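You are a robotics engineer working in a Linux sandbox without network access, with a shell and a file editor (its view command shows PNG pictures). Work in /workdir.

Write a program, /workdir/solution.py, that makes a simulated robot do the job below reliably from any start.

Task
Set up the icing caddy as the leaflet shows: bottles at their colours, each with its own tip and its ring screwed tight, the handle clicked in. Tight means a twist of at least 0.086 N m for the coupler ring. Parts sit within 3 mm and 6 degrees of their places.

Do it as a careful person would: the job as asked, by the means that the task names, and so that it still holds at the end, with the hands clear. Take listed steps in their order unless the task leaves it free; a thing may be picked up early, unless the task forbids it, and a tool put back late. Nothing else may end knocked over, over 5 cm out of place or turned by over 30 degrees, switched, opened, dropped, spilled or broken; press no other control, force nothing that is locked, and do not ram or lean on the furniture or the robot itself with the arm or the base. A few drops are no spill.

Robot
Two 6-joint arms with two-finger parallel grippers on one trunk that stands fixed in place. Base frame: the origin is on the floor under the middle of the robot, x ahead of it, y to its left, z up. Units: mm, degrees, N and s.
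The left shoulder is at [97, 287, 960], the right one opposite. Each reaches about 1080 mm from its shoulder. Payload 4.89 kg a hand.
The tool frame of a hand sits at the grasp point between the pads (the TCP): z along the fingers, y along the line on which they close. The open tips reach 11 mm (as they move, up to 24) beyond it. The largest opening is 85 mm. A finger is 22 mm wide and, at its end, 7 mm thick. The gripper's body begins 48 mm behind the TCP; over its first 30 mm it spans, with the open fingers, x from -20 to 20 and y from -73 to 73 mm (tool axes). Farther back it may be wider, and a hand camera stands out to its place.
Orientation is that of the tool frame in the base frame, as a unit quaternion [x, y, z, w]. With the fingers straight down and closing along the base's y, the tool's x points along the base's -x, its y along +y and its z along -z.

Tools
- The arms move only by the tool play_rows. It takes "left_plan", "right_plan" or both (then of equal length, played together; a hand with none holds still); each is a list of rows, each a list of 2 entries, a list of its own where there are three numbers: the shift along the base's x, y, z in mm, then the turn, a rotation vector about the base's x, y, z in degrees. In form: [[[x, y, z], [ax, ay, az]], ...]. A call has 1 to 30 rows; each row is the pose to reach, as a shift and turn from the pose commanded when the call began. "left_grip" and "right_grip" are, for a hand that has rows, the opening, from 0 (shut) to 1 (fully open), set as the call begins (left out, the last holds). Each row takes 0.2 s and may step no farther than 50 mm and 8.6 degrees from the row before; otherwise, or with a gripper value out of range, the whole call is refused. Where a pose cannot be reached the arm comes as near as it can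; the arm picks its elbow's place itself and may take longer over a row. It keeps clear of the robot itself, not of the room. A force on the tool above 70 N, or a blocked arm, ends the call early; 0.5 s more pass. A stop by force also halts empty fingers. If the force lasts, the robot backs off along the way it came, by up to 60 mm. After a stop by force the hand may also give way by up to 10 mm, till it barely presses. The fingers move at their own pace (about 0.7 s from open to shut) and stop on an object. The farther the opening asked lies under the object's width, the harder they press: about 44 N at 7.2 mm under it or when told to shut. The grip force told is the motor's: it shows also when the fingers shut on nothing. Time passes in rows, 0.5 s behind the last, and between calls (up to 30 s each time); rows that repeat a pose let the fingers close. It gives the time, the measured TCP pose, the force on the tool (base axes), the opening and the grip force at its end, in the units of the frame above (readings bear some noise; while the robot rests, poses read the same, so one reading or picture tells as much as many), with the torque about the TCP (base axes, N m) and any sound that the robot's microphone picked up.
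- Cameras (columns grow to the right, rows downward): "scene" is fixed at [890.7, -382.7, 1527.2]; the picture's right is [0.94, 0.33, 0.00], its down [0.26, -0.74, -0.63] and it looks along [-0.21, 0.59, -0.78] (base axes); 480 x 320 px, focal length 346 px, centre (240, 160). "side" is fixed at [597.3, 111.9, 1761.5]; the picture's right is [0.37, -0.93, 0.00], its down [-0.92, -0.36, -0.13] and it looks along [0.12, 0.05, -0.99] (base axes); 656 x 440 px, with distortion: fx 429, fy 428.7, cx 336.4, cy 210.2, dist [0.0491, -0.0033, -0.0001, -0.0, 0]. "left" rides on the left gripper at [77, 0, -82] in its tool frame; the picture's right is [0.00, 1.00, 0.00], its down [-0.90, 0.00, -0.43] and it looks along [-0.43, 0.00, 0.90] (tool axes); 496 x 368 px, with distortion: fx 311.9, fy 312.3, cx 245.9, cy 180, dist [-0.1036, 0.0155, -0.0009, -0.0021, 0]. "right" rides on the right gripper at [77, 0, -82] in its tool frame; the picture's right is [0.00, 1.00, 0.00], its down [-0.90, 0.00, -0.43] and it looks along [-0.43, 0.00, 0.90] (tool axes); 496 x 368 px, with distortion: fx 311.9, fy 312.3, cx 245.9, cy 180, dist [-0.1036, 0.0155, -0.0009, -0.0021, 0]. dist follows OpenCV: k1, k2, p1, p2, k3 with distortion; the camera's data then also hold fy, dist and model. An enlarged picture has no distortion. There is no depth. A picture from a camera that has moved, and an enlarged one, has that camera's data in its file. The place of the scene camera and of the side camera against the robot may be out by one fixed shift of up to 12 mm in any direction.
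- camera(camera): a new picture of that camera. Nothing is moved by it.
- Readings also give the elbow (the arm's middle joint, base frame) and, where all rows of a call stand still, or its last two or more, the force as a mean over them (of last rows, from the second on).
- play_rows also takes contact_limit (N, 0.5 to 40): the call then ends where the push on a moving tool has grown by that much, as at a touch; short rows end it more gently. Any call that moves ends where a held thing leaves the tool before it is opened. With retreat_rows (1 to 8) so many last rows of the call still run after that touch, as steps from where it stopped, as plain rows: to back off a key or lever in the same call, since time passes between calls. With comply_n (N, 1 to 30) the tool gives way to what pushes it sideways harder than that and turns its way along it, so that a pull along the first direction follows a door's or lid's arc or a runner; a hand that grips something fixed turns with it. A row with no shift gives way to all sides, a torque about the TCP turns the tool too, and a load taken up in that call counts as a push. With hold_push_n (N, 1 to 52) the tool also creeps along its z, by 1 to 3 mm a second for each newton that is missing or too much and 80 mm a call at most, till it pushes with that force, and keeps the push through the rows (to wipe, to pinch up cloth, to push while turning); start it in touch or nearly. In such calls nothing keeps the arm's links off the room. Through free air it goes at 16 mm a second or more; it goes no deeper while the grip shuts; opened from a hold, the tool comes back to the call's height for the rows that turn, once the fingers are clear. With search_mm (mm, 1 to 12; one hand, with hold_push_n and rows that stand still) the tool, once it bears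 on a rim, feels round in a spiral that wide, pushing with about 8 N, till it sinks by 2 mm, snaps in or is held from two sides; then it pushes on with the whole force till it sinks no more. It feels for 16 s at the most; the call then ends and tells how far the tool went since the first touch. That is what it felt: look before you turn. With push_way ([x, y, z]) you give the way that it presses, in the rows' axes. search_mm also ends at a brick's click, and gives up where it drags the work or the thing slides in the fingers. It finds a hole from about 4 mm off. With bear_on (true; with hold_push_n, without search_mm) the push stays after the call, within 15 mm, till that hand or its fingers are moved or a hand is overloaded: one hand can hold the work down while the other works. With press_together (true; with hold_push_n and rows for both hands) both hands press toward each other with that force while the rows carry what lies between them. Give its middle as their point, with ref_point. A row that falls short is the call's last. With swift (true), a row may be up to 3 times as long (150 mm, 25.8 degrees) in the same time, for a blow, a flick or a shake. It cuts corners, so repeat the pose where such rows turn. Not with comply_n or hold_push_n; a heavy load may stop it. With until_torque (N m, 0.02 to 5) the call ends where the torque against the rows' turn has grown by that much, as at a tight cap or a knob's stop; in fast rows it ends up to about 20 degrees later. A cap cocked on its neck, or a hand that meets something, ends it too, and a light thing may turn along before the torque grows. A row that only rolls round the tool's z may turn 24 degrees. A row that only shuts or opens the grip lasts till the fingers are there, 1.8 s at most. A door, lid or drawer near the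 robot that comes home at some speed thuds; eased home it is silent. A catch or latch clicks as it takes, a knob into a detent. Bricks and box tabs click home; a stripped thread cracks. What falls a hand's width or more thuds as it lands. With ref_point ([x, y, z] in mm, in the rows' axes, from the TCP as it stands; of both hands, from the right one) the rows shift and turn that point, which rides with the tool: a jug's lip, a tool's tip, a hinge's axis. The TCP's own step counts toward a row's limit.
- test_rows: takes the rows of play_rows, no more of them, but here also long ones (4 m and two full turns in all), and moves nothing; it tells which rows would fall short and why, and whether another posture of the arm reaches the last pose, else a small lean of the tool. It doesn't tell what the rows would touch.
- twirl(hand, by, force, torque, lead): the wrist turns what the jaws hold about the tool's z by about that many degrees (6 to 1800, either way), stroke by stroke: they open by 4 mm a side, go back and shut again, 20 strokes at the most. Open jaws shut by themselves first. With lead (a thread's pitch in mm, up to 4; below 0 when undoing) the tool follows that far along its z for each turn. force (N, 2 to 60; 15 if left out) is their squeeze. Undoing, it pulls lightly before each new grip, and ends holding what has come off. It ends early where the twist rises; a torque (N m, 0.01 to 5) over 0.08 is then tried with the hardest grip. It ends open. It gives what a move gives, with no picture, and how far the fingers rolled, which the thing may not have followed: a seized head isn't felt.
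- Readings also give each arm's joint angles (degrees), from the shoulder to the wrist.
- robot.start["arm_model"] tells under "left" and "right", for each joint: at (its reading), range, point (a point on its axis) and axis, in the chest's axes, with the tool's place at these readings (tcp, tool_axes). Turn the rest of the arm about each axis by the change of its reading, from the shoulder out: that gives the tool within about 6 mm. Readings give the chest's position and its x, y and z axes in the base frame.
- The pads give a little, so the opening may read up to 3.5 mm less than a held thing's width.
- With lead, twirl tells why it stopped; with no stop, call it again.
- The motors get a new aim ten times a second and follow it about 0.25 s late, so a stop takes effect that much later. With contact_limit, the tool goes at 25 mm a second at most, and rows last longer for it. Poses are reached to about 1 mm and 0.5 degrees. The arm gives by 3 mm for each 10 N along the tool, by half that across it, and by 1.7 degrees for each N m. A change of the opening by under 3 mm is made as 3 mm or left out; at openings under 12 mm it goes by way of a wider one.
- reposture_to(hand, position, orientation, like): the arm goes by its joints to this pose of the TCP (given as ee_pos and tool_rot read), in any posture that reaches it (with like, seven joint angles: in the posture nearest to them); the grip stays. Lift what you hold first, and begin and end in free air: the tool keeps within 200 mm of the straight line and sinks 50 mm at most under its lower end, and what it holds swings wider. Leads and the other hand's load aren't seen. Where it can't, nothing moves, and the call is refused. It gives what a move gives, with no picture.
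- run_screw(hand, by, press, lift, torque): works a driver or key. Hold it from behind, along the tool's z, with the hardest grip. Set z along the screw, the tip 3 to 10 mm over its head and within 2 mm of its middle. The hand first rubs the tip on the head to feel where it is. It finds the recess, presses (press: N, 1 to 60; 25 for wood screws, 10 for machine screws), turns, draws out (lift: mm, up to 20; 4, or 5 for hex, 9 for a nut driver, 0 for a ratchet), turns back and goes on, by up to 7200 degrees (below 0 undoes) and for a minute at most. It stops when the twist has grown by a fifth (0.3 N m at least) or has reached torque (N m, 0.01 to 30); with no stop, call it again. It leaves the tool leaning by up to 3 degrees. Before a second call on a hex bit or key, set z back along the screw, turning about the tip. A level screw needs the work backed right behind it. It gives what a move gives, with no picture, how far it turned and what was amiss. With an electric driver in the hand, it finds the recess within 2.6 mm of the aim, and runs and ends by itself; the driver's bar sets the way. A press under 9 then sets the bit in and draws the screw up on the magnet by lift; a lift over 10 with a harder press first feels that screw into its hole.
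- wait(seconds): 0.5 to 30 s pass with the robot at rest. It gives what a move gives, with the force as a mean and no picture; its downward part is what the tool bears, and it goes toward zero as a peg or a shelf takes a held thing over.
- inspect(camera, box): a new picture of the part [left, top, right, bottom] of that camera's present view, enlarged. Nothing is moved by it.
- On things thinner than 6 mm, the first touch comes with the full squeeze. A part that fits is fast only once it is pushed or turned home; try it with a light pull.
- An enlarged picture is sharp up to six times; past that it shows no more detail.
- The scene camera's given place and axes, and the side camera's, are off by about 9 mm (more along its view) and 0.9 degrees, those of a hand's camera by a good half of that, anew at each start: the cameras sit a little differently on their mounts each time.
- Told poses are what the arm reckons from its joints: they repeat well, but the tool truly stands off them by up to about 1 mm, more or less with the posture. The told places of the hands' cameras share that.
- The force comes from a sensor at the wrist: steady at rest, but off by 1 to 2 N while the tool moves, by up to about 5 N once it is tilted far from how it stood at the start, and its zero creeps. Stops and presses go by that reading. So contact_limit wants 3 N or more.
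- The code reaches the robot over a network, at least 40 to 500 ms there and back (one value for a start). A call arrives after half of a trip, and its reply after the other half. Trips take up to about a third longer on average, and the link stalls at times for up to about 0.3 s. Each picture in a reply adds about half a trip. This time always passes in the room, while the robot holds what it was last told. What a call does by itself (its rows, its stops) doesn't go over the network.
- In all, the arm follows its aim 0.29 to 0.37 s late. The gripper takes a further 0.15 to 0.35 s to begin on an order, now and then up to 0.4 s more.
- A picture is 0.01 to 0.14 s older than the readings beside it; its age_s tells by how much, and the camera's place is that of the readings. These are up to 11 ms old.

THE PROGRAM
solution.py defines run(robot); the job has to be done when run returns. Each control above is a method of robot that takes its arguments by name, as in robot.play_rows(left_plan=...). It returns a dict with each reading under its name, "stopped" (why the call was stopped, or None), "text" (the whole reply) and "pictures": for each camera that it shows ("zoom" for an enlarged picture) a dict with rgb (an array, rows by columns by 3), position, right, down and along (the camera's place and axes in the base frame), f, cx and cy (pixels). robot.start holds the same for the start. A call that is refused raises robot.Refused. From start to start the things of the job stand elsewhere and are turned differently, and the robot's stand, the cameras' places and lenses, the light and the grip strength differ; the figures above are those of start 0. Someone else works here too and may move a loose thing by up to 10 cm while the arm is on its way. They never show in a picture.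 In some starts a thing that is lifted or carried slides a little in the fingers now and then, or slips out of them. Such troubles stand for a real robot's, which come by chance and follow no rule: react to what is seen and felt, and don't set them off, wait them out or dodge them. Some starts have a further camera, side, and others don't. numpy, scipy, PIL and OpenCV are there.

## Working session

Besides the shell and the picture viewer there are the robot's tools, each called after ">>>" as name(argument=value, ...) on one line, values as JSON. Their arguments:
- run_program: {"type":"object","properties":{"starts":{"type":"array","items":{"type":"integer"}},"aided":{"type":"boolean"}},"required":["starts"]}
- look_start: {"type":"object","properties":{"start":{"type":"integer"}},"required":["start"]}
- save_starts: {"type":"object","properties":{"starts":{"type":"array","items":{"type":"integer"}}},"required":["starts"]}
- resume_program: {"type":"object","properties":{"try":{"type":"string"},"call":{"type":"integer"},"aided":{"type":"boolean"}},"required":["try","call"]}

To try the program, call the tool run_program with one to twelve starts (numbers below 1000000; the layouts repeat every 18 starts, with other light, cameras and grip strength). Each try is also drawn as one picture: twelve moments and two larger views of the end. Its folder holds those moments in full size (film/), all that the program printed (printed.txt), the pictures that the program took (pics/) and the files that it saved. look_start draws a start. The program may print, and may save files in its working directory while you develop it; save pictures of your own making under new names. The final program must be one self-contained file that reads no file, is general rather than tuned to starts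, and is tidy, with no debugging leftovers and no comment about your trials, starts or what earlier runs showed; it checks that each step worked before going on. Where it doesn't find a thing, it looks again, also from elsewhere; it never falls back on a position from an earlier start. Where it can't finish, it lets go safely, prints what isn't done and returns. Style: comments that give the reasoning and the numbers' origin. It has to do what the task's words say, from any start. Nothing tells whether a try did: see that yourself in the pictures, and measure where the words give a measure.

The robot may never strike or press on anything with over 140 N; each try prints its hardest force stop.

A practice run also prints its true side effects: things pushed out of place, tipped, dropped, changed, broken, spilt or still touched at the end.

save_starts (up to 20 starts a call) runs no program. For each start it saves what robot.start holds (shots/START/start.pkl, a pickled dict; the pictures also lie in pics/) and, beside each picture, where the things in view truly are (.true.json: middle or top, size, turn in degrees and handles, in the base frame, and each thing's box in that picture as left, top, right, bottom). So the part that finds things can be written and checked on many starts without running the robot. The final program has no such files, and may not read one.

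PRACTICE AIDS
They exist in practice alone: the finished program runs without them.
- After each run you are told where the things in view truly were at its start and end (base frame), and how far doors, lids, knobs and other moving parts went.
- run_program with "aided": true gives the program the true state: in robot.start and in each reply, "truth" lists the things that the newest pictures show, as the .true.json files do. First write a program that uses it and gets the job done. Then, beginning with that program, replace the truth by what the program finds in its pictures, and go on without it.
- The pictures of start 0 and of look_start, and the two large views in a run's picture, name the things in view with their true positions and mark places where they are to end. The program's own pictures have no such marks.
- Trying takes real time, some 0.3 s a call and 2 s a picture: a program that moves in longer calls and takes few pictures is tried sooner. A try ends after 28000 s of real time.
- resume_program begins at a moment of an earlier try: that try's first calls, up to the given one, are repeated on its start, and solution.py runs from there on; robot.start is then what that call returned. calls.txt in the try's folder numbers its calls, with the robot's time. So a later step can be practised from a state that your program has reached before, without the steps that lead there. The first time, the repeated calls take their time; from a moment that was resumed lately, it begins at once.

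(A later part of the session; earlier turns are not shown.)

```bash
cd /workdir; cat src/p7_job.py
```

```text
# ---------------------------------------------------------------------------------------------
# The job
# ---------------------------------------------------------------------------------------------

# How each shape goes in: from how high (mm), with what touch (N), and how high it may stay (mm).
# A ring near its thread may have caught it, and would take the bottle along if it were lifted again.
ENTRIES = {BOTTLE: (33, 8, 6), RING: (46, 4, 10), HANDLE: (26, 6, 8),
           **{shape: (15, 4, 3) for shape in TIPS.values()}}
TIGHT = 0.16  # N m: about twice the 0.086 that the task asks, and half of what turns the loose caddy
TIGHT_ENOUGH = 0.112  # if the pads slip sooner: 0.086 and three tenths more for the sensor's error
MOST_SETBACKS, MOST_DETOURS = 24, 16  # about two for each of the ten parts, so that the work ends


def tip_of(bottle):
    return TIP_OF[bottle.split()[0]] + " tip"


class Job:
    """The steps of the work, and what is done so far."""

    def __init__(self, robot):
        self.left, self.right = Arm(robot, "left"), Arm(robot, "right")
        self.bench = Bench(self.left, self.right)
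        self.tight = set()  # the rings that are screwed down
        self.detours = 0
        self.transfer = None  # the pick and place that is under way

    # Taking and putting

    def take(self, transfer):
        """Looks at the thing once more from just above, as it may have been moved, and lifts it."""
        arm, bench, grasp, name = transfer.arm, self.bench, transfer.grasp, transfer.thing.name
        bench.travel(arm, shift(0, 0, HOVER) @ transfer.tool, grasp.opening)
        thing = bench.refit(arm, name)
        tool = thing.pose @ inverse(transfer.thing.pose) @ transfer.tool
        self.come_down(arm, tool, name)
        self.close_on(arm, thing, grasp.width)
        # Closing centres and squares the thing between the pads.
        short = (inverse(arm.pose) @ tool)[:3, 3] * (1, 0, 1)
        arm.load, self.transfer = thing.at(shift(short) @ inverse(grasp.pose)), transfer
        transfer.origin = arm.held.pose
        del bench.things[name]
        arm.go([shift(0, 0, HOVER) @ arm.pose], step=12)
        self.check_hold(arm)

    def come_down(self, arm, tool, name):
        """Straight down round the thing, feeling for 5 N; the force reads up to 2 N off in motion."""
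        arm.go([shift(0, 0, HOVER - 10) @ tool], within=0.8)
        if not arm.feel(tool, 5):
            arm.go([tool], within=0.6)
        elif arm.pose[2, 3] < tool[2, 3] + 2.5:
            arm.go([shift(0, 0, 1.5) @ arm.pose])  # off the bench again
        else:
            raise Setback(f"the fingers met something on their way to the {name}")

    def close_on(self, arm, thing, width):
        """5 mm under the width gives some 25 N; the handle, pushed by friction alone, gets all."""
        arm.grip(0 if thing.shape is HANDLE else width - 5.5)
        if not -4 < arm.opening - width < 2.5 or arm.squeeze < 5:  # the pads give by up to 3.5 mm
            raise Setback(f"the fingers didn't close on the {thing.name}")

    def check_hold(self, arm):
        """Emptied fingers go on to the opening that was asked, and there they stop squeezing."""
        if arm.squeeze < 5 or arm.opening < 5:
            raise Setback(f"the {arm.load.name} slipped out of the fingers")

    def measure_load(self, arm):
        """Looks how the load lies in the fingers now.

        Between flat pads a thing can only slide along them and swing about their line, and the
        handle can roll. A single picture tells little along its line of sight, so for the small
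        parts each further freedom is believed only if it makes the outline fit clearly better.
        """
        self.check_hold(arm)
        held, (x, y, z) = arm.held, arm.pose[:3, :3].T
        views, down = [arm.picture(held, margin=15)], unit(y * y[2] - Z)
        sags = np.arange(-12, 18.1)
        sag = sags[np.argmax(matches(held, views, (), sags[:, None] * down, slack=0.6) - 0.003 * abs(sags))]
        sagged = held.at(shift(sag * down) @ held.pose)
        if held.shape is HANDLE:
            swung = fit(sagged, views, [(False, x), (False, z), (True, y)])
            along, grip = swung.pose[:3, 0], carry(swung.pose, GRIP_Z * Z)
            options = [(0, swung.at(turn(along, roll, grip) @ swung.pose))
                       for roll in np.arange(-4, 4.1, 0.25)]
        else:
            sagged = fit(sagged, views, [(False, down)], reach=1.5)
            across = np.cross(y, unit(held.middle - views[0].pose[:3, 3]))
            options = [(0, held), (0.04, sagged), (0.14, fit(sagged, views, [(False, across), (True, y)]))]
        _, held = max(options, key=lambda option: match(option[1], views) - option[0])
        arm.load = held.at(inverse(arm.pose) @ held.pose)

    def aim(self, arm, goal, base):
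        """The goal and the load's pose in the hand, both brought up to date from just above it."""
        bench = self.bench
        bench.travel(arm, shift(0, 0, HOVER) @ goal @ inverse(arm.load.pose))
        self.measure_load(arm)
        if base is None:
            return goal
        before = bench.things[base].pose
        if base == "caddy" or base != "rest" and bench.in_sight(arm, "caddy"):
            bench.refit(arm, "caddy", SWIVEL + RISE)
        if base != "caddy":
            bench.refit(arm, base)
        if arm.load.shape is RING:  # once the ring is on, a missing tip can't be added
            bench.refit(arm, tip_of(base))
        return bench.things[base].pose @ inverse(before) @ goal

    def lower(self, arm, goal, entry, newtons):
        """Lowers the load, finely aimed from `entry` mm up, till it bears; returns how high it stayed."""
        tool = goal @ inverse(arm.load.pose)
        arm.go([shift(0, 0, HOVER - 10) @ tool], step=20)
        self.transfer.weight = arm.force[2]
        if not arm.feel(shift(0, 0, entry) @ tool, 8):
            arm.go([shift(0, 0, entry) @ tool], within=0.4)
            arm.feel(shift(0, 0, -6) @ tool, newtons, step=1.5)
        self.check_hold(arm)
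        return arm.pose[2, 3] - tool[2, 3]

    def insert(self, arm, goal, base, entry, newtons, slack):
        """Lowers the load into its place. After each miss it looks again, then also tries aside."""
        aside = 3.5 if arm.load.shape is HANDLE else 1.5  # the legs' ends are far from the fingers
        for offset in aside * np.array([0 * X, 0 * X, X, -X, Y, -Y]):
            goal = self.aim(arm, goal, base)
            if self.lower(arm, shift(offset) @ goal, entry, newtons) < slack:
                return goal
            self.measure_load(arm)  # a load that has sagged on the way down bears early, too
            if arm.held.pose[2, 3] - goal[2, 3] < slack:
                return goal
            arm.go([shift(0, 0, 20) @ arm.pose], step=8)
        raise Setback(f"the {arm.load.name} didn't go into its place")

    def release(self, arm, pose):
        thing, arm.load = arm.load.at(pose), None
        self.bench.things[thing.name] = thing
        arm.grip(release_opening(self.transfer.grasp))
        arm.go([shift(0, 0, HOVER) @ arm.pose], step=12)

    def set_down(self, arm, goal):
        """Leaves the load on the bench, or the handle in its rest."""
        if arm.load.shape is HANDLE:
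            goal = self.insert(arm, goal, "rest", 36, 6, 5)
        else:
            self.lower(arm, self.aim(arm, goal, None), 20, 4)
        self.release(arm, goal)

    def seat(self, arm, goal):
        """Puts the load into its place, lets go and looks whether it has stayed there."""
        name, shape = arm.load.name, arm.load.shape
        goal = self.insert(arm, goal, SEATS[name][0], *ENTRIES[shape])
        if shape is HANDLE:
            self.click_in(arm)
        self.bench.fitted.add(name)
        self.release(arm, goal)
        if self.bench.in_sight(arm, "caddy"):
            self.bench.refit(arm, "caddy")
        self.bench.refit(arm, name)

    def click_in(self, arm):
        """Pushes the handle home, tries it with a light pull and leaves it without strain.

        Push fits take up to 45 N, so the push ends at the click or at 55 N.
        """
        unloaded = self.transfer.weight
        for _ in range(2):
            for _ in range(20):  # the arm gives by 0.3 to 0.6 mm a newton, so a step adds 4 to 8 N
                if arm.nudge(shift(0, 0, -2.5)) or arm.heard or arm.force[2] - unloaded > 55:
                    break
            depth = arm.pose[2, 3]
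            # 4 N lift a loose handle, but not the caddy with its bottles (10 N).
            while arm.force[2] - unloaded > -4 and arm.pose[2, 3] < depth + 8:
                arm.nudge(shift(0, 0, np.clip(0.25 * (arm.force[2] - unloaded + 5), 0.8, 5)))
            if arm.force[2] - unloaded <= -4:
                arm.nudge(shift(0, 0, -2))
                return
        raise Setback("the handle didn't click in")

    # Screwing a ring on

    def screw(self, name):
        """Turns the ring down its thread, stroke by stroke, until it is tight."""
        arm, bench, bottle = self.left, self.bench, SEATS[name][0]
        before = bench.things[name]
        tool = bench.mid_stroke(arm, before, [name, bottle, tip_of(bottle)])
        bench.travel(arm, shift(0, 0, HOVER) @ tool, STROKE_OPENING)
        bench.refit(arm, "caddy", SWIVEL + RISE)
        ring = bench.refit(arm, name)
        tool, axis = shift(ring.middle - before.middle) @ tool, ring.pose[:3, 3]
        self.come_down(arm, tool, name)
        for stroke in range(11):  # the thread is two turns long, which is eight strokes
            arm.go(self.arc(arm, tool, axis, STROKE / 2, 5.5), within=0.6)
            self.close_on(arm, ring, RING_WIDTH)
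            idle, start = arm.torque[2], arm.pose
            # The stop takes 0.35 s to act, so the rows get short before the ring can be home.
            stopped = arm.play(self.arc(arm, tool, axis, -STROKE / 2, 5 if stroke < 7 else 2, THREAD_PITCH),
                               until_torque=0.06)
            twist = self.tighten(arm, axis, idle) if stopped else 0.0
            sunk = shift(0, 0, THREAD_PITCH * rotation_vector(arm.pose @ inverse(start))[2] / 360)
            tool, bench.things[name] = sunk @ tool, ring.at(sunk @ bench.things[name].pose)
            arm.grip(STROKE_OPENING)
            if twist > TIGHT_ENOUGH:
                break
        arm.go(self.arc(arm, tool, axis, 0, 5.5))
        arm.go([shift(0, 0, HOVER) @ arm.pose], step=12)
        # A ring that is cocked on its thread gets stiff too, but it stays high on the neck.
        home = bench.refit(arm, bottle).pose @ shift(0, 0, RING_HOME)
        bench.things[name] = ring.at(shift(0, 0, bench.things[name].pose[2, 3] - home[2, 3]) @ home)
        high = bench.refit(arm, name, RISE).pose[2, 3] - home[2, 3]
        if twist <= TIGHT_ENOUGH or high > THREAD_PITCH:
            raise Setback(f"the {name} didn't screw down")
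        self.tight.add(name)
        print(f"The ring on the {bottle} is tight, at {twist:.2f} N m.")

    def arc(self, arm, tool, axis, to, step, lead=0.0):
        """Poses round the upright axis, from the arm's present turn against `tool` to another."""
        now = rotation_vector(arm.pose @ inverse(tool))[2]
        return [shift(0, 0, lead * (angle - now) / 360) @ turn(Z, angle, axis) @ tool
                for angle in np.linspace(now, to, int(abs(to - now) / step) + 2)[1:]]

    def tighten(self, arm, axis, idle):
        """Goes on in small steps till the standing twist is enough, eases off and returns that twist."""
        for _ in range(15):
            if arm.torque[2] - idle >= TIGHT:
                break
            arm.nudge(turn(Z, -1.5, axis))
        twist = arm.torque[2] - idle
        for _ in range(4):  # the arm and the pads are wound up, and would jerk as the fingers open
            arm.nudge(turn(Z, 1, axis))
        return twist

    # Choosing how

    def ways_in(self, thing, goal):
        """The way straight into the part's place, if any. A hand that leans far sees little of that."""
        transfers = self.bench.plans(self.left, thing, [goal])
        for transfer in transfers:
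            transfer.cost += 60 * (angle_between((transfer.goal @ transfer.grasp.pose)[:3, 2], -Z) > 51)
        return transfers

    def stances_for(self, thing):
        """The poses in which a detour may leave the part."""
        stances = headings(np.eye(4), 30, 90 if thing.shape is BOTTLE else 1)
        if thing.tilt > 30:
            stances += headings(LYING[thing.shape], 45)
        if thing.tilt > 30 and thing.shape in TIPS.values():
            # Set on its rim at 20 degrees, half of what topples it, a tip rights itself.
            stances += headings(resting(thing.shape, turn(Y, 20)), 45)
        return stances

    def detours_for(self, thing, goal):
        """First legs to a free spot, each at the cost of the whole way from there to the goal.

        A part that can't be turned into any stance is moved as it is, and left to settle.
        """
        bench = self.bench
        spots = bench.free_spots(3, 0 * X, 0.05) + bench.free_spots(1, thing.middle, 0.4)
        for stances in self.stances_for(thing), headings(resting(thing.shape, thing.pose), 90):
            stops = [shift(spot) @ stance for spot in spots for stance in stances]
            transfers = bench.plans(self.left, thing, stops) + bench.plans(self.right, thing, stops)
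            if transfers:
                break
        for transfer in transfers:
            onward = self.ways_in(thing.at(transfer.goal), goal)
            # With no way in yet, its top should face the robot, where the hand can lean over it.
            transfer.cost += onward[0].cost if onward else 200 + angle_between(transfer.goal[:3, 2], -X) / 5
            transfer.cost += (10 + 5 * (transfer.arm is self.right)
                              + np.linalg.norm(transfer.goal[:3, 3] - thing.middle) / 100)
        return transfers

    def bring(self, names):
        """Brings one of the parts to its place, or nearer to it.

        A way that costs under 25 has room all round and is taken at once; over 35, it is so tight or
        so far out that it pays to set the part down elsewhere first.
        """
        bench = self.bench
        goals = {name: bench.seat_of(name) for name in names if name in bench.things}
        if not goals:
            raise Setback(f"the {names[0]} isn't in sight")
        direct = []
        for name, goal in goals.items():
            direct += self.ways_in(bench.things[name], goal)
            if direct and direct[-1].cost < 25:
                break
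        options = list(direct)
        if min([transfer.cost for transfer in direct], default=np.inf) > 35 and self.detours < MOST_DETOURS:
            for name, goal in goals.items():
                options += self.detours_for(bench.things[name], goal) if name != "handle" else []
        if not options:
            raise Setback(f"no hand can get at the {name}")
        transfer = min(options, key=lambda transfer: transfer.cost)
        if not transfer.arm.eye.calibrated:
            bench.calibrate_right()
        self.take(transfer)
        if transfer in direct:
            self.seat(transfer.arm, transfer.goal)
        else:
            self.detours += 1
            self.set_down(transfer.arm, transfer.goal)
            bench.survey()

    def left_to_do(self, names):
        return [name for name in names
                if name not in self.bench.fitted or name in RING_NAMES and name not in self.tight]

    def work(self):
        """Always goes on with the leaflet's first step that isn't complete."""
        self.bench.survey()
        while names := next(filter(None, map(self.left_to_do, STEPS)), None):
            placed = [name for name in names if name in self.bench.fitted]
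            if placed:
                self.screw(placed[0])
            else:
                self.bring(names)

    def let_go(self, arm):
        """What the hand still holds goes back to where it was taken from; then the hand rises.

        Each stage is tried, whatever became of the one before.
        """
            if arm.load:
                self.check_hold(arm)
                self.set_down(arm, self.transfer.origin)
            if arm.load:  # with no way back, it is lowered onto whatever is under it
                self.check_hold(arm)
                arm.feel(shift(0, 0, self.bench.level - arm.pose[2, 3]) @ arm.pose, 5)
        arm.load = None
            if arm.squeeze > 3 or arm.opening < 10:
                arm.grip(arm.opening + 10)
            self.bench.rise(arm)


def run(robot):
    job = Job(robot)
    for _ in range(MOST_SETBACKS):
        try:
            job.work()
            break
        except Exception as setback:  # whatever it was, no hand may be left holding something
            print(f"Setback: {setback}.")
            job.let_go(job.left)
            job.let_go(job.right)
    for arm in (job.left, job.right):
        with contextlib.suppress(Setback, robot.Refused):
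            job.bench.park(arm)
    left_over = job.left_to_do(SEATS)
    print("Not done: " + ", ".join(left_over) + "." if left_over else "The caddy is set up.")
```

```bash
cd /workdir; cat src/p3_find.py; cat dev.py; cat t_ident.py; cat src/z_dev.py
```

```text
# ---------------------------------------------------------------------------------------------
# Finding things: a rough search by colour over the whole bench, then a check by their edges
# ---------------------------------------------------------------------------------------------

def headings(pose, step, period=360):
    """The pose turned about the vertical in steps; a symmetric thing repeats after `period`."""
    return [turn(Z, angle) @ pose for angle in np.arange(0, period, step)]


def outline(half_x, half_y, z):
    return np.vstack([points for points, _ in rectangle(z * Z, half_x * X, half_y * Y, 25)])


class Kind:
    """A kind of thing: its shape, the poses it rests in, and the colours at some of its points."""

    def __init__(self, name, shape, stances, spots):
        self.name, self.shape, self.stances, self.spots = name, shape, stances, spots


def bottle_kind(colour):
    body, neck = lattice((-17, 17), (-17, 17), (8, 32, 56)), [(0, 0, 76), (0, 0, 88)]
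    return Kind(colour + " bottle", BOTTLE, headings(np.eye(4), 15, 90) + headings(LYING[BOTTLE], 15),
                [(colour, body), ("colourless", neck)])


def ring_kinds(colour):
    """The rings are all alike; each is named after the bottle that it will go on."""
    flat = [("white", circle(17 * Z, 13, 8)[0]), ("not white", circle(8 * Z, 28, 12)[0])]
    flipped = [("white", circle(0 * Z, 15, 8)[0]), flat[1]]
    on_edge = [("white", lattice((-15, -7), (-7, 7), (3, 14))),
               ("not white", np.r_[lattice((0,), (-28, 28), (0, 17)), lattice((0,), (-12, 12), (-20, 37))])]
    return [Kind(colour + " ring", RING, stances, spots) for stances, spots in
            (([np.eye(4)], flat), ([RING_FLIPPED], flipped), (headings(LYING[RING], 15), on_edge))]


def tip_kind(finish):
    shape, inside = TIPS[finish], lattice((-4, 4), (-4, 4), (4, 12, 20))
    return Kind(finish + " tip", shape, [np.eye(4)] + headings(LYING[shape], 15),
                [("busy", inside), (finish, inside), ("calm", circle(15 * Z, 34, 20)[0])])


KINDS = [
    Kind("caddy", CADDY, headings(np.eye(4), 4),
         [(colour, lattice((x - 12, x, x + 12), (LABEL_Y,), (CADDY_TOP,))) for colour, x in POCKET_X.items()]
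         + [("wood", lattice((-122, -100, 100, 122), (-32, 32), (CADDY_TOP,)))]),
    Kind("leaflet", LEAFLET, headings(LEAFLET_STANCE, 3),
         [("white", np.r_[lattice(range(-200, 201, 50), (-143,), (0,)),
                          lattice((-203, 203), (-110, -70), (0,))]),
          ("not white", lattice(range(-200, 201, 50), (-162,), (8,))),
          ("not white", lattice((-228, 228), (-140, -110), (0,)))]),
    Kind("rest", REST, headings(np.eye(4), 3, 180),
         [("white", outline(128, 18, 33)), ("not white", outline(150, 46, 33))]),
    Kind("rack", RACK, headings(np.eye(4), 5, 180),
         [("white", outline(68, 17, RACK_TOP)), ("not white", outline(84, 33, RACK_TOP))]),
    *map(bottle_kind, POCKET_X),
    *itertools.chain(*map(ring_kinds, POCKET_X)),
    *map(tip_kind, ("black", "gold", "silver"))]


def kinds(name):
    return [kind for kind in KINDS if kind.name == name]


def colour_agreement(kind, thing, views, others, skip=()):
    """The product, over the kind's colours, of how well the thing's points show them."""
    score = 1.0
    for name, points in [spot for spot in kind.spots if spot[0] not in skip]:
        points, total, count = carry(thing.pose, points), 0.0, 1e-6
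        for view in views:
            pixels = view.project(points)
            shown = view.shows(pixels) & ~hidden(points, view.pose[:3, 3], others)
            total, count = total + sample(view.looks(name), pixels[shown]).sum(), count + shown.sum()
        score *= total / count
    return score


class Overview:
    """Wide views, laid over a level grid: how each cell looks at a given height."""
    CELL = 4.0  # three or four pixels of a wide view, and a fifth of the smallest part's width

    def __init__(self, views, low, high):
        self.views, self.low = views, np.array(low, float)
        self.cells = np.stack(np.meshgrid(*[np.arange(a, b, self.CELL) for a, b in zip(low, high)],
                                          indexing="ij"), -1)
        self.pixels, self.layers = {}, {}

    def without(self, things, edges_of=()):
        other = copy.copy(self)
        other.views, other.layers = [view.without(things, edges_of) for view in self.views], {}
        return other

    def points(self, height):
        return np.dstack([self.cells, np.full(self.cells.shape[:2], height)])

    def layer(self, name, height):
        """How much each cell at that height looks like the named colour, over all views of it."""
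        level = int(round(height / self.CELL))
        if level not in self.pixels:
            points = self.points(level * self.CELL)
            self.pixels[level] = [view.project(points).astype("f4") for view in self.views]
        if (name, level) not in self.layers:
            total, count = 0.0, 0.3  # the 0.3 makes several views that agree count for more than one
            for view, pixels in zip(self.views, self.pixels[level]):
                shown = view.shows(pixels)
                total, count = total + sample(view.looks(name), pixels) * shown, count + shown
            self.layers[name, level] = (total / count).astype("f4")
        return self.layers[name, level]

    def colour_score(self, kind, stance):
        """For each cell, how well the colours agree with the kind resting there in that stance."""
        score = 1.0
        for name, points in kind.spots:
            moved = (np.roll(self.layer(name, z), (-round(x / self.CELL), -round(y / self.CELL)), (0, 1))
                     for x, y, z in carry(stance, points))
            score = score * sum(moved) / len(points)
        return score

    def blobs(self, colours, width, heights):
        """For each cell and height, how well a cube of that width round it shows all the colours."""
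        size = (round(width / self.CELL),) * 2 + (round(width / np.diff(heights)[0]),)
        stacks = [np.dstack([self.layer(name, z) for z in heights]) for name in colours]
        return np.prod([ndimage.uniform_filter(stack, size, mode="constant") for stack in stacks], 0)

    def candidates(self, kind, level, allowed=True):
        """Places where the kind may rest at that level, best first: (colour score, likely poses)."""
        stances = [shift(0, 0, level) @ stance for stance in kind.stances]
        scores = np.array([self.colour_score(kind, stance) for stance in stances])
        best = scores.max(0) * allowed
        peaks = np.argwhere((best == ndimage.maximum_filter(best, 5)) & (best > 0.05))
        return [(best[i, j], [shift(*self.cells[i, j], 0) @ stance for k, stance in enumerate(stances)
                              if k == 0 or scores[k, i, j] > 0.6 * best[i, j]])
                for i, j in sorted(peaks, key=lambda peak: -best[tuple(peak)])]


def best_first(found):
    """Sorts (score, thing) entries."""
    return sorted(found, key=lambda entry: -entry[0])


def nearest_views(views, point, count=5):
    showing = [view for view in views if view.shows(view.project(point))]
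    return sorted(showing, key=lambda view: -view.pixels_per_mm(point))[:count]


def buried(thing, others):
    """Whether the thing would stand partly inside another."""
    points = carry(thing.pose, thing.shape.edges(1000 * X)[0])
    return any(np.mean(other.distance(points, 0) < -2) > 0.1 for other in others if other.shape is not CADDY)


def taken(thing, others):
    """Whether a known thing of its size is at that place already."""
    return any(np.linalg.norm(thing.middle - other.middle) < 15 for other in others
               if other.shape is thing.shape or {other.shape, thing.shape} <= set(TIPS.values()))


def slid(thing, views, others, span, step, upwards=0):
    """The thing where its edges match best within `span` mm (and `upwards`), and that match."""
    offsets = lattice(*[np.arange(-reach, reach + 0.1, step) for reach in (span, span, upwards)])
    scores = matches(thing, views, others, offsets, slack=0.6 * step)
    return scores.max(), thing.at(shift(offsets[scores.argmax()]) @ thing.pose)


def settle(kind, poses, views, others, span=10, tries=1):
    """The kind's best edge fit near the given resting poses, and its score."""
    things = [Thing(kind.name, kind.shape, pose) for pose in poses]
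    size, fits = kind.shape.box.half.max(), [(0.0, things[0])]
    views = nearest_views(views, things[0].middle) if size < 80 else views
    rough = best_first([slid(thing, views, others, span, 2) for thing in things if views])
    for _, thing in rough[:tries]:
        thing = fit(slid(thing, views, others, 6, 1)[1], views, SWIVEL, others, reach=1.5 + 0.04 * size)
        if not buried(thing, others):
            fits.append((match(thing, views, others), thing))
    return best_first(fits)[0]


def tumble(kind, point, views, others):
    """The kind's best fits, with their scores, near the point and turned any way at all."""
    step, rolls = (6, (0, 22, 45, 68)) if kind.shape is BOTTLE else (4, (0,))
    things = [Thing(kind.name, kind.shape, shift(point) @ turn(Z, yaw) @ turn(Y, tilt) @ turn(Z, roll)
                    @ shift(-kind.shape.box.centre))
              for tilt in range(0, 181, 15) for roll in rolls
              for yaw in np.linspace(0, 360, int(24 * np.sin(np.radians(tilt))) + 1, endpoint=False)]
    rough = best_first([slid(thing, views, others, 4 * step, step, 4 * step) for thing in things])
    fits = [fit(slid(thing, views, others, step, step / 3, step)[1], views, ANY_WAY, others, reach=step)
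            for _, thing in rough[:24]]
    fits = [fit(thing, views, ANY_WAY, others, reach=2) for thing in fits]
    return [(close_score(kind, thing, views, others), thing) for thing in fits
            if not taken(thing, others) and not buried(thing, others)]


def close_score(kind, thing, views, others):
    """From near by, the edges and the thing's own colours are enough, whatever lies round it."""
    agreement = colour_agreement(kind, thing, views, others, skip=("busy", "calm", "not white"))
    return match(thing, views, others) * np.sqrt(agreement)


def depth_inside(covered):
    """For each cell of the grid, how many mm it lies inside the covered area; below 0 outside it."""
    if not covered.any():
        return np.full(covered.shape, -400.0)
    cells = ndimage.distance_transform_edt(covered) - ndimage.distance_transform_edt(~covered)
    return cells * Overview.CELL


class Clutter:
    """Light or coloured things of unknown shape on the bench, such as the neighbouring job's.

    Only their ground plan is known, so they count as rising steeply from their outline, 3 mm for
    each mm, to as high as the leaflet, the tallest thing on the bench.
    """
    name = "clutter"

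    def __init__(self, overview, level):
        covered = overview.layer("clutter", level) > 0.55
        covered = ndimage.binary_fill_holes(ndimage.binary_closing(np.pad(covered, 8, "edge"), iterations=3))
        covered = ndimage.binary_opening(covered, np.ones((12, 12)))[8:-8, 8:-8]  # drops what is ring-sized
        self.inside, self.low, self.level = depth_inside(covered), overview.low, level

    def depth(self, points):
        """How far inside the outline the points lie, seen from above."""
        cells = (points[..., :2] - self.low) / Overview.CELL
        return ndimage.map_coordinates(self.inside, np.moveaxis(cells, -1, 0), order=1, mode="nearest")

    def distance(self, points, exact_within=None):
        depth, height = self.depth(points), points[..., 2] - self.level
        return np.maximum.reduce([-depth, (height - 15 - 3 * depth) / np.hypot(1, 3), height - 270])


def apart(found):
    """The (score, thing) entries, best first, less those at the place of a better one."""
    found = best_first(found)
    return [(score, thing) for k, (score, thing) in enumerate(found)
            if all(np.linalg.norm(thing.middle - better.middle) > 15 for _, better in found[:k])]


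def find(kind, views, overview, level, others, allowed, count=1):
    """The likeliest things of that kind, best first, each with a score from edges and colours."""
    seeds = overview.candidates(kind, level, allowed)[:count + 3]
    fits = [settle(kind, poses, views, others, tries=3)
            for colour, poses in seeds if colour > 0.4 * seeds[0][0]]
    for rack in others:
        if rack.shape is RACK and kind.shape in TIPS.values():  # tips may stand anywhere on it
            fits += [settle(kind, [rack.pose @ shift(x, 0, RACK_TOP)], views, others, span=26)
                     for x in (-50, 0, 50)]
    small = [other for other in others if other.shape.box.half.max() < 20]
    return apart([(edges * np.sqrt(colour_agreement(kind, thing, views, others)), thing)
                  for edges, thing in fits
                  if all(np.linalg.norm(thing.middle - other.middle) > 15 for other in small)])
import glob,pickle,sys,time
exec(''.join(open(f).read() for f in sorted(glob.glob('/workdir/src/p*.py'))))
from tools_montage import montage
np.set_printoptions(precision=2,suppress=True,linewidth=220)
def mkview(d,eye):
    c=d['cam']; Rc=np.c_[c['right'],c['down'],c['along']]; u,_,vt=np.linalg.svd(Rc)
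    tool=frame(u@vt@NOMINAL_MOUNT[:3,:3].T,d['p'])
    v=View(c,tool,d['w'],eye); v.tag=d['tag']; return v
def loadset(s):
    D,T=pickle.load(open(f'/workdir/data/{s}.pkl','rb')); eye=Eye()
    V=[mkview(d,eye) for d in D]
    eye.grey=np.median(np.vstack([v.rgb[20:200,60:-60].reshape(-1,3) for v in V if v.tag=='survey']),0)
    return V,T,eye
def draw(view,things,scale=1,others=()):
    im=np.clip(view.rgb/view.eye.grey*95,0,255).astype(np.uint8)[:,:,::-1]
    im=cv2.resize(im,None,fx=scale,fy=scale,interpolation=cv2.INTER_CUBIC).copy()
    for t in things:
        p,n=seen_edges(t,view,[o for o in list(things)+list(others) if o is not t])
        for u in view.project(p): cv2.circle(im,tuple(((u+.5)*scale*8-4).astype(int)),6,(0,0,255),-1,cv2.LINE_AA,3)
    m=cv2.resize(view.mask(),None,fx=scale,fy=scale,interpolation=cv2.INTER_NEAREST).astype(np.uint8)
    cv2.drawContours(im,cv2.findContours(m,cv2.RETR_LIST,cv2.CHAIN_APPROX_NONE)[0],-1,(0,255,0),1)
    return im
def calibrated(s):
    import os
    V,T,eye=loadset(s); S=[v for v in V if v.tag=='survey']; A=[v for v in V if v.tag in('survey','calib','calibz')]
    calibrate_on_fingers(S); c=np.array(T['icing caddy']['centre'])
    cad=calibrate_on_thing(Thing('caddy',CADDY,shift(c-[0,0,20])@turn(Z,90)),A,S)
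    return V,T,eye,cad
def truth_thing(name,t,off=np.zeros(3)):
    c=np.array(t['centre'])+off; R=turn(Z,t['yaw'])
    if 'tip' in name: sh=TIPS[name.split()[0]]
    elif 'ring' in name: sh=RING
    elif 'icing bottle' in name: sh=BOTTLE
    elif name=='nozzle stand': sh=RACK
    elif name=='handle rest': sh=REST; R=turn(Z,t['yaw']+90)
    elif name=='caddy handle': sh=HANDLE
    elif name=='icing caddy': sh=CADDY; R=turn(Z,t['yaw']+180)
    else: return None
    if sh in (RING,BOTTLE,HANDLE): c=c+[0,0,.5]
    return Thing(name,sh,shift(c)@R@shift(-sh.box.centre))
def quick(s):
    V,T,eye=loadset(s); m,cp=pickle.load(open('/workdir/data/mounts.pkl','rb'))[s]; eye.mount=m; eye.calibrated=True
    off=cp[:3,3]+[0,0,20]-T['icing caddy']['centre']
    return V,T,eye,Thing('caddy',CADDY,cp),off
ALL=list(range(18,36))+[36,41,43]
TN={'caddy':'icing caddy','rack':'nozzle stand','rest':'handle rest','ring':'coupler ring','handle':'caddy handle'}
def truths(T,name):
    n=TN.get(name) or name.replace(' ',' icing ')
    return [t for k,t in T.items() if k.startswith(n)]
SHAPE_OF=lambda n: HANDLE if n=='handle' else kinds(n)[0].shape
class FakeRobot:
    def __init__(s,k=0): s.start=pickle.load(open(f'/workdir/shots/{k%18}/start.pkl','rb'))
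class NoClutter:
    name='clutter'
    def distance(s,p,e=None): return np.full(p.shape[:-1],99.)
def loadrun(run):
    run=sorted(glob.glob(f'/workdir/runs/{run}*'))[-1]; d=pickle.load(open(run+'/dev.pkl','rb')); eyes={}
    for side,(m,g) in d['eyes'].items():
        e=eyes[side]=Eye(); e.mount,e.grey,e.calibrated=m,g,True
    V=[]
    for v in d['views']:
        v['pic']['rgb']=cv2.imdecode(v['pic']['rgb'],1); w=View(v['pic'],v['tool'],v['opening'],eyes[v['side']])
        w.t=v['t']; w.side_ok=v['side']=='left'; w.things={n:Thing(n,SHAPE_OF(n),p) for n,p in v['things'].items()}; w.truth=v.get('truth')
        w.load=v['load'] and Thing(v['load'][0],SHAPE_OF(v['load'][0]),v['load'][1]); V.append(w)
    job=Job(FakeRobot(int(run.split('start')[1]))); job.left.eye,job.right.eye=eyes['left'],eyes['right']
    b=job.bench; b.level=d['level']; b.things=dict(V[-1].things); b.clutter=NoClutter()
    b.wall=b.things['rest'].middle[1]+95 if 'rest' in b.things else 600
    return V,job
def close_cases(pat='*'):
    for f in sorted(glob.glob(f'/workdir/data/close_{pat}.pkl')):
        L,eyes,level=pickle.load(open(f,'rb'))
        for t,name,vs in L:
            V=[]
            for v in vs:
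                e=Eye(); e.mount,e.grey=eyes[v['side']]; e.calibrated=True
                pic=dict(v['pic'],rgb=cv2.imdecode(v['pic']['rgb'],1)); V.append(View(pic,v['tool'],v['opening'],e))
            things={n:Thing(n,SHAPE_OF(n),p) for n,p in vs[0]['things'].items()}; seed=things.pop(name)
            key='ring' if 'ring' in name else name.replace(' ',' icing ')
            tr=[x for x in vs[-1]['truth'] if key in x['name'] and np.linalg.norm(x['centre']-seed.middle)<25]
            yield f.split('close_')[1][:-4]+f'@{t}',name,seed,V,things,level,(tr[0] if tr else None)
def prep(run,t=1e9):
    """the bench as it was believed at the end of the last survey before t, with clutter"""
    V,job=loadrun(run); b=job.bench
    W=[v for v in V if v.dist is not None and v.load is None and v.opening>80 and v.side_ok and v.t<=t][-9:]
    b.things=dict([v for v in V if v.t<=t][-1].things); b.wall=b.things['rest'].middle[1]+95
    first=[v for v in V if 'handle' in v.things][0].things
    b.ground=np.vstack([carry(x.pose,x.shape.bounds)[:,:2] for n,x in first.items() if n!='leaflet' and 'tip' not in n])
    ov=Overview(W,*SEARCH_AREA); b.clutter=Clutter(ov.without([x for x in b.others() if 'tip' not in x.name]),b.level)
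    return V,job,b,W,ov
def stray_cases():
    for f in sorted(glob.glob('/workdir/runs/02[1-9]_*/samples.pkl')):
        d=pickle.load(open(f,'rb')); e=Eye(); (e.mount,e.grey),e.calibrated=d['eye'],True
        for k,s in enumerate(d['samples']):
            V=[View(dict(v['pic'],rgb=cv2.imdecode(v['pic']['rgb'],1)),v['tool'],v['opening'],e) for v in s['views']]
            things={n:Thing(n,SHAPE_OF(n),p) for n,p in s['views'][0]['things'].items()}
            yield f.split('/')[3][4:]+f'#{k}',s,V,things,d
# fits all three tip kinds on the close-look pairs of aided runs -> data/ident_<run>.pkl
from dev import *
import re,os,collections
for run in sys.argv[1:]:
    tag=run.split('/')[1]; out=f'data/ident_{tag}.pkl'
    if os.path.exists(out): continue
    d=pickle.load(open(run+'/dev.pkl','rb')); R=[]; seen=collections.Counter(); level=d['level']
    for l in open(run+'/log.txt'):
        m=re.match(r'\[(\d+)\]\s+close (\w+ tip) ',l)
        if not m: continue
        t,name=int(m[1]),m[2]
        vs=[v for v in d['views'] if 'dist' not in v['pic'] and t-30<v['t']<=t+0.5 and v['opening']>80 and name in v['things']][-2:]
        if len(vs)<2 or not vs[-1]['truth'] or not np.allclose(vs[0]['things'][name],vs[1]['things'][name]): continue
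        things={n:Thing(n,SHAPE_OF(n),p) for n,p in vs[0]['things'].items()}; seed=things.pop(name)
        tr=[x for x in vs[-1]['truth'] if 'tip' in x['name'] and np.linalg.norm(x['centre']-seed.middle)<25]; tr=tr[0] if tr else None
        key=tuple((seed.middle[:2]/15).round()); seen[key]+=1
        if seen[key]>(2 if tr and tr['tilt']>45 else 1): continue
        V=[]
        for v in vs:
            e=Eye(); e.mount,e.grey=d['eyes'][v['side']]; e.calibrated=True
            V.append(View(dict(v['pic'],rgb=cv2.imdecode(v['pic']['rgb'],1)),v['tool'],v['opening'],e))
        others=list(things.values()); base=np.r_[seed.middle[:2],level]
        levels=(0,RACK_TOP) if things['rack'].distance(base[None])[0]<12 else (0,)
        res={}
        for n in TIP_NAMES:
            kind=kinds(n)[0]
            edges,th=settle(kind,[shift(base+l*Z)@s for l in levels for s in kind.stances],V,others,span=14,tries=6)
            res[n]=(edges,colour_agreement(kind,th,V,others,('busy','calm')),th.tilt,th.middle)
        R.append((tag,t,name,tr,res))
    pickle.dump(R,open(out,'wb'))


# ======================================= DEV ONLY =======================================
import time as _time, pickle as _pickle
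np.set_printoptions(precision=1, suppress=True, linewidth=200)
_S = dict(n=0, t=0.0, views=[], truth=None, calls=0)
def heading(v): return np.degrees(np.arctan2(v[1], v[0]))
def _pose(p):
    return f"{p[:3,3]} tilt {angle_between(p[:3,2],Z):.1f} hd {heading(p[:3,0]):.1f}"
_print = print
class _Stuck(BaseException): pass
_LOG = open('log.txt', 'w')
def print(*a):
    import sys, traceback
    if sys.exception() is not None and not isinstance(sys.exception(), Setback): _print(traceback.format_exc()[-900:]); _log(traceback.format_exc())
    _S['same'] = _S.get('same', 0) + 1 if a == _S.get('said') and 'forced' not in a[0] else 0; _S['said'] = a
    if _S['same'] >= 2: _print(*a, 'STUCK'); _log('STUCK', *a); raise _Stuck
    _print(f"[{_S['t']:.0f}]", *a); _print(f"[{_S['t']:.0f}] >>>", *a, file=_LOG, flush=True)
def _log(*a): _print(f"[{_S['t']:.0f}]", *a, file=_LOG, flush=True)
def _draw(view, things, others, tag):
    if view.eye.grey is None: return
    im = np.clip(view.rgb / view.eye.grey * 95, 0, 255).astype(np.uint8)[:, :, ::-1].copy()
    for t in things:
        p, n = seen_edges(t, view, [o for o in others if o.name != t.name])
        for u in view.project(p): cv2.circle(im, tuple((u * 8).astype(int)), 6, (0, 0, 255), -1, cv2.LINE_AA, 3)
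    _S['n'] += 1
    cv2.putText(im, f"{_S['n']} t{_S['t']:.0f} {tag}", (3, 14), 0, 0.5, (0, 255, 255), 1)
    cv2.imwrite(f"d{_S['n']:03d}.jpg", im)
def _wrap(owner, name, before=None, after=None):
    old = owner[name] if isinstance(owner, dict) else getattr(owner, name)
    def new(*a, **k):
        if before: before(*a, **k)
        r = old(*a, **k)
        if after: after(r, *a, **k)
        return r
    if isinstance(owner, dict): owner[name] = new
    else: setattr(owner, name, new)
def _read(r, arm, reply):
    _S['t'] = reply['time_s']
    extra = [l[:150] for l in reply['text'].split('\n') if l and not l.startswith(('time_s', 'left_', 'right_', 'chest', 'left joints allow', 'right joints allow', 'stopped in row', 'stops so far'))]
    st = reply['stopped']
    if (st or extra) and reply['time_s'] > 0:
        _log('   ', arm.side[0], arm.pose[:3, 3], 'F', arm.force, 'Tz', arm.torque[2], 'w', arm.opening, 'g', arm.squeeze, '|', 'touch' if st and 'as much as was asked' in st else (st or '')[:110], extra or '')
_wrap(Arm, 'read', after=_read)
def _pic(v, arm, *a, **k):
    _S['last'] = v
    if len(_S['views']) < 400: _S['views'].append(dict(t=_S['t'], side=arm.side, pic={k: x for k, x in v.picture.items()}, tool=v.tool, opening=v.opening, load=None if arm.load is None else (arm.load.name, arm.load.pose), truth=_S['truth'], things={n: t.pose for n, t in _S['job'].bench.things.items()}))
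_wrap(Arm, 'picture', after=_pic)
_wrap(Job, '__init__', after=lambda r, job, robot: _S.update(job=job))
def _surveyed(r, b):
    _log('survey', b.surveys, 'level', round(b.level, 1), 'wall', round(b.wall), 'mount', (b.left.eye.mount - NOMINAL_MOUNT)[:3, 3], 'cpu', round(_time.process_time()))
    _log('     ', '; '.join(f"{n} {t.middle.round()}" + (f" tilt {t.tilt:.0f}" if t.tilt > 5 and n != 'leaflet' else '') for n, t in b.things.items() if n not in b.fitted))
_wrap(Bench, 'survey', after=_surveyed)
_wrap(globals(), 'find', after=lambda r, kind, *a, **k: _S.setdefault('finds', []).append(f"{kind.name}:" + '/'.join(f'{s:.2f}' for s, _ in r[:3])))
_wrap(Bench, 'find_parts', after=lambda r, *a: _log('     ', ' '.join(_S.pop('finds', []))))
def _agree(r, kind, thing, views, others, skip=()):
    if len(skip) == 2 and views:
        _log('  close', kind.name, thing.middle, 'tilt', round(thing.tilt), f'edges {match(thing, views, others):.2f} colour {r:.2f}')
        for v in views[:1 if 'ring' in kind.name else 2]: _draw(v, [thing], others, 'close ' + kind.name)
_wrap(globals(), 'colour_agreement', after=_agree)
_old_refit = Bench.refit
def _refit(b, arm, name, *a, **k):
    old = b.things[name]
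    try:
        return _old_refit(b, arm, name, *a, **k)
    finally:
        new = b.things.get(name, old); o = b.hiding(arm, name)
        _log('  refit', name, 'd', new.middle - old.middle, 'turn', rotation_vector(new.pose @ inverse(old.pose)), f"m {match(new, [_S['last']], o):.2f}", f"#{_S['n']+1}")
        _draw(_S['last'], [new], o, 'refit ' + name)
Bench.refit = _refit
def _truth_of(thing):
    if not _S['truth']: return None
    key = {'handle': 'caddy handle', 'caddy': 'icing caddy'}.get(thing.name) or ('ring' if 'ring' in thing.name else thing.name.replace(' ', ' icing '))
    c = [t for t in _S['truth'] if key in t['name']]
    return min(c, key=lambda t: np.linalg.norm(t['centre'] - thing.middle)) if c else None
_old_ml = Job.measure_load
def _ml(job, arm):
    expected = arm.load
    _old_ml(job, arm)
    r, new = arm.load, arm.held; t = _truth_of(new)
    tr = '' if t is None else f"TRUE d {carry(inverse(arm.pose), t['centre']) - r.middle} tilt {t['tilt']} (believed {new.tilt:.0f})"
    _log('  in hand', r.name, 'd', r.middle - expected.middle, 'turn', rotation_vector(r.pose @ inverse(expected.pose)), f"m {match(expected.at(arm.pose @ expected.pose), [_S['last']]):.2f}->{match(new, [_S['last']]):.2f}", 'w', arm.opening, 'g', arm.squeeze, f"#{_S['n']+1}", tr)
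    _draw(_S['last'], [new], [], 'load ' + r.name)
Job.measure_load = _ml
_wrap(Bench, 'check_fitted', before=lambda b, name, views: _S.setdefault('finds', []).append(f"<{name} {match(b.things[name], views, b.others(name)):.2f}>"), after=lambda r, b, name, views: name in b.fitted or _log('UNFITTED', name))
class _Robot:
    def __init__(s, r): s.r = r; s.start = r.start; s.Refused = r.Refused
    def __getattr__(s, n):
        def call(**k):
            o = getattr(s.r, n)(**k)
            if o.get('truth') and o.get('pictures'): _S['truth'] = o['truth']
            return o
        return call
_wrap(Job, 'take', before=lambda job, t: _log('TAKE', t.thing.name, t.arm.side, f'cost {t.cost:.1f} open {t.grasp.opening} lean {angle_between(t.tool[:3,2],-Z):.0f} yaw {wrap(heading(t.tool[:3,0])-180):.0f} -> lean {angle_between((t.goal@t.grasp.pose)[:3,2],-Z):.0f} yaw {wrap(heading((t.goal@t.grasp.pose)[:3,0])-180):.0f}', t.goal[:3, 3]))
_wrap(Job, 'lower', after=lambda r, job, arm, *a: _log(f'  lowered {r:.1f}'))
_wrap(Job, 'screw', before=lambda job, name: _log('SCREW', name))
_DROP = {}#DROP
def _drop(r, job, t):
    name, arm = t.thing.name, t.arm
    rng = _S.setdefault('rng', np.random.default_rng(int(job.left.lens['rgb'].sum()) % 99991))
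    if name in _S.setdefault('dropped', set()) or rng.random() >= _DROP.get(name.split()[-1], 0): return
    _S['dropped'].add(name)
    route = job.bench.route(arm, shift(0, 0, HOVER) @ t.goal @ inverse(arm.load.pose), arm.opening)
    way = np.cumsum([np.linalg.norm((b - a)[:3, 3]) for a, b in zip([arm.pose, *route], route)])
    if 'late' in _DROP and t.goal[2, 3] > job.bench.level + 5:
        back = rng.uniform(-50, _DROP['late'])
        k = min(int(np.searchsorted(way, way[-1] - back)), len(route) - 1)
        if back < 0: route = route + [shift(0, 0, back * (0.5 if 'bottle' in name else 1) * (0.3 if 'ring' in name else 1)) @ route[-1]] * 2; k = len(route) - 1
    else: k = min(int(np.searchsorted(way, rng.uniform(0, _DROP.get('way', 200)))), len(route) - 1)
    if k: arm.go(route[:k])
    arm.load = None
    _log('FORCED DROP', name, arm.pose[:3, 3])
    arm.play(route[k:k + 1], arm.opening + 12); arm.grip(arm.opening + 3)
    raise Setback('forced drop')
_wrap(Job, 'take', after=_drop)
def _tumbled(r, kind, point, views, others):
    if not r: _log('  tumble', kind.name, point, 'nothing'); return
    s, t = apart(r)[0]; tr = _truth_of(t)
    _log('  tumble', kind.name, 'seed', point.round(), '->', t.middle, f'tilt {t.tilt:.0f} score {s:.2f}', f"#{_S['n']+1}", tr and f"TRUE {tr['centre']} {tr['tilt']}")
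    for v in views[:2]: _draw(v, [t], others, 'tumble ' + kind.name)
_wrap(globals(), 'tumble', after=_tumbled)
_wrap(Bench, 'check_seat', after=lambda r, b, name, views: name in b.fitted and _log('ADOPTED', name))
def _lost(r, b):
    for n in SEATS:
        if n not in b.things:
            _S['lost'] = _S.get('lost', 0) + 1
            key = 'caddy handle' if n == 'handle' else 'ring' if 'ring' in n else n.replace(' ', ' icing ')
            _log('LOST', n, [(t['centre'], t['tilt']) for t in _S['truth'] or [] if key in t['name']])
_wrap(Bench, 'survey', after=_lost)
_old_run = run
def run(robot):
    try:
        _old_run(_Robot(robot))
    except _Stuck:
        pass
    finally:
        j = _S['job']
        _log('end cpu', round(_time.process_time()))
        for v in _S['views']: v['pic']['rgb'] = cv2.imencode('.png', v['pic']['rgb'])[1]
        _pickle.dump(dict(views=_S['views'], eyes={a.side: (a.eye.mount, a.eye.grey) for a in (j.left, j.right)}, level=j.bench.level), open('dev.pkl', 'wb'))
```

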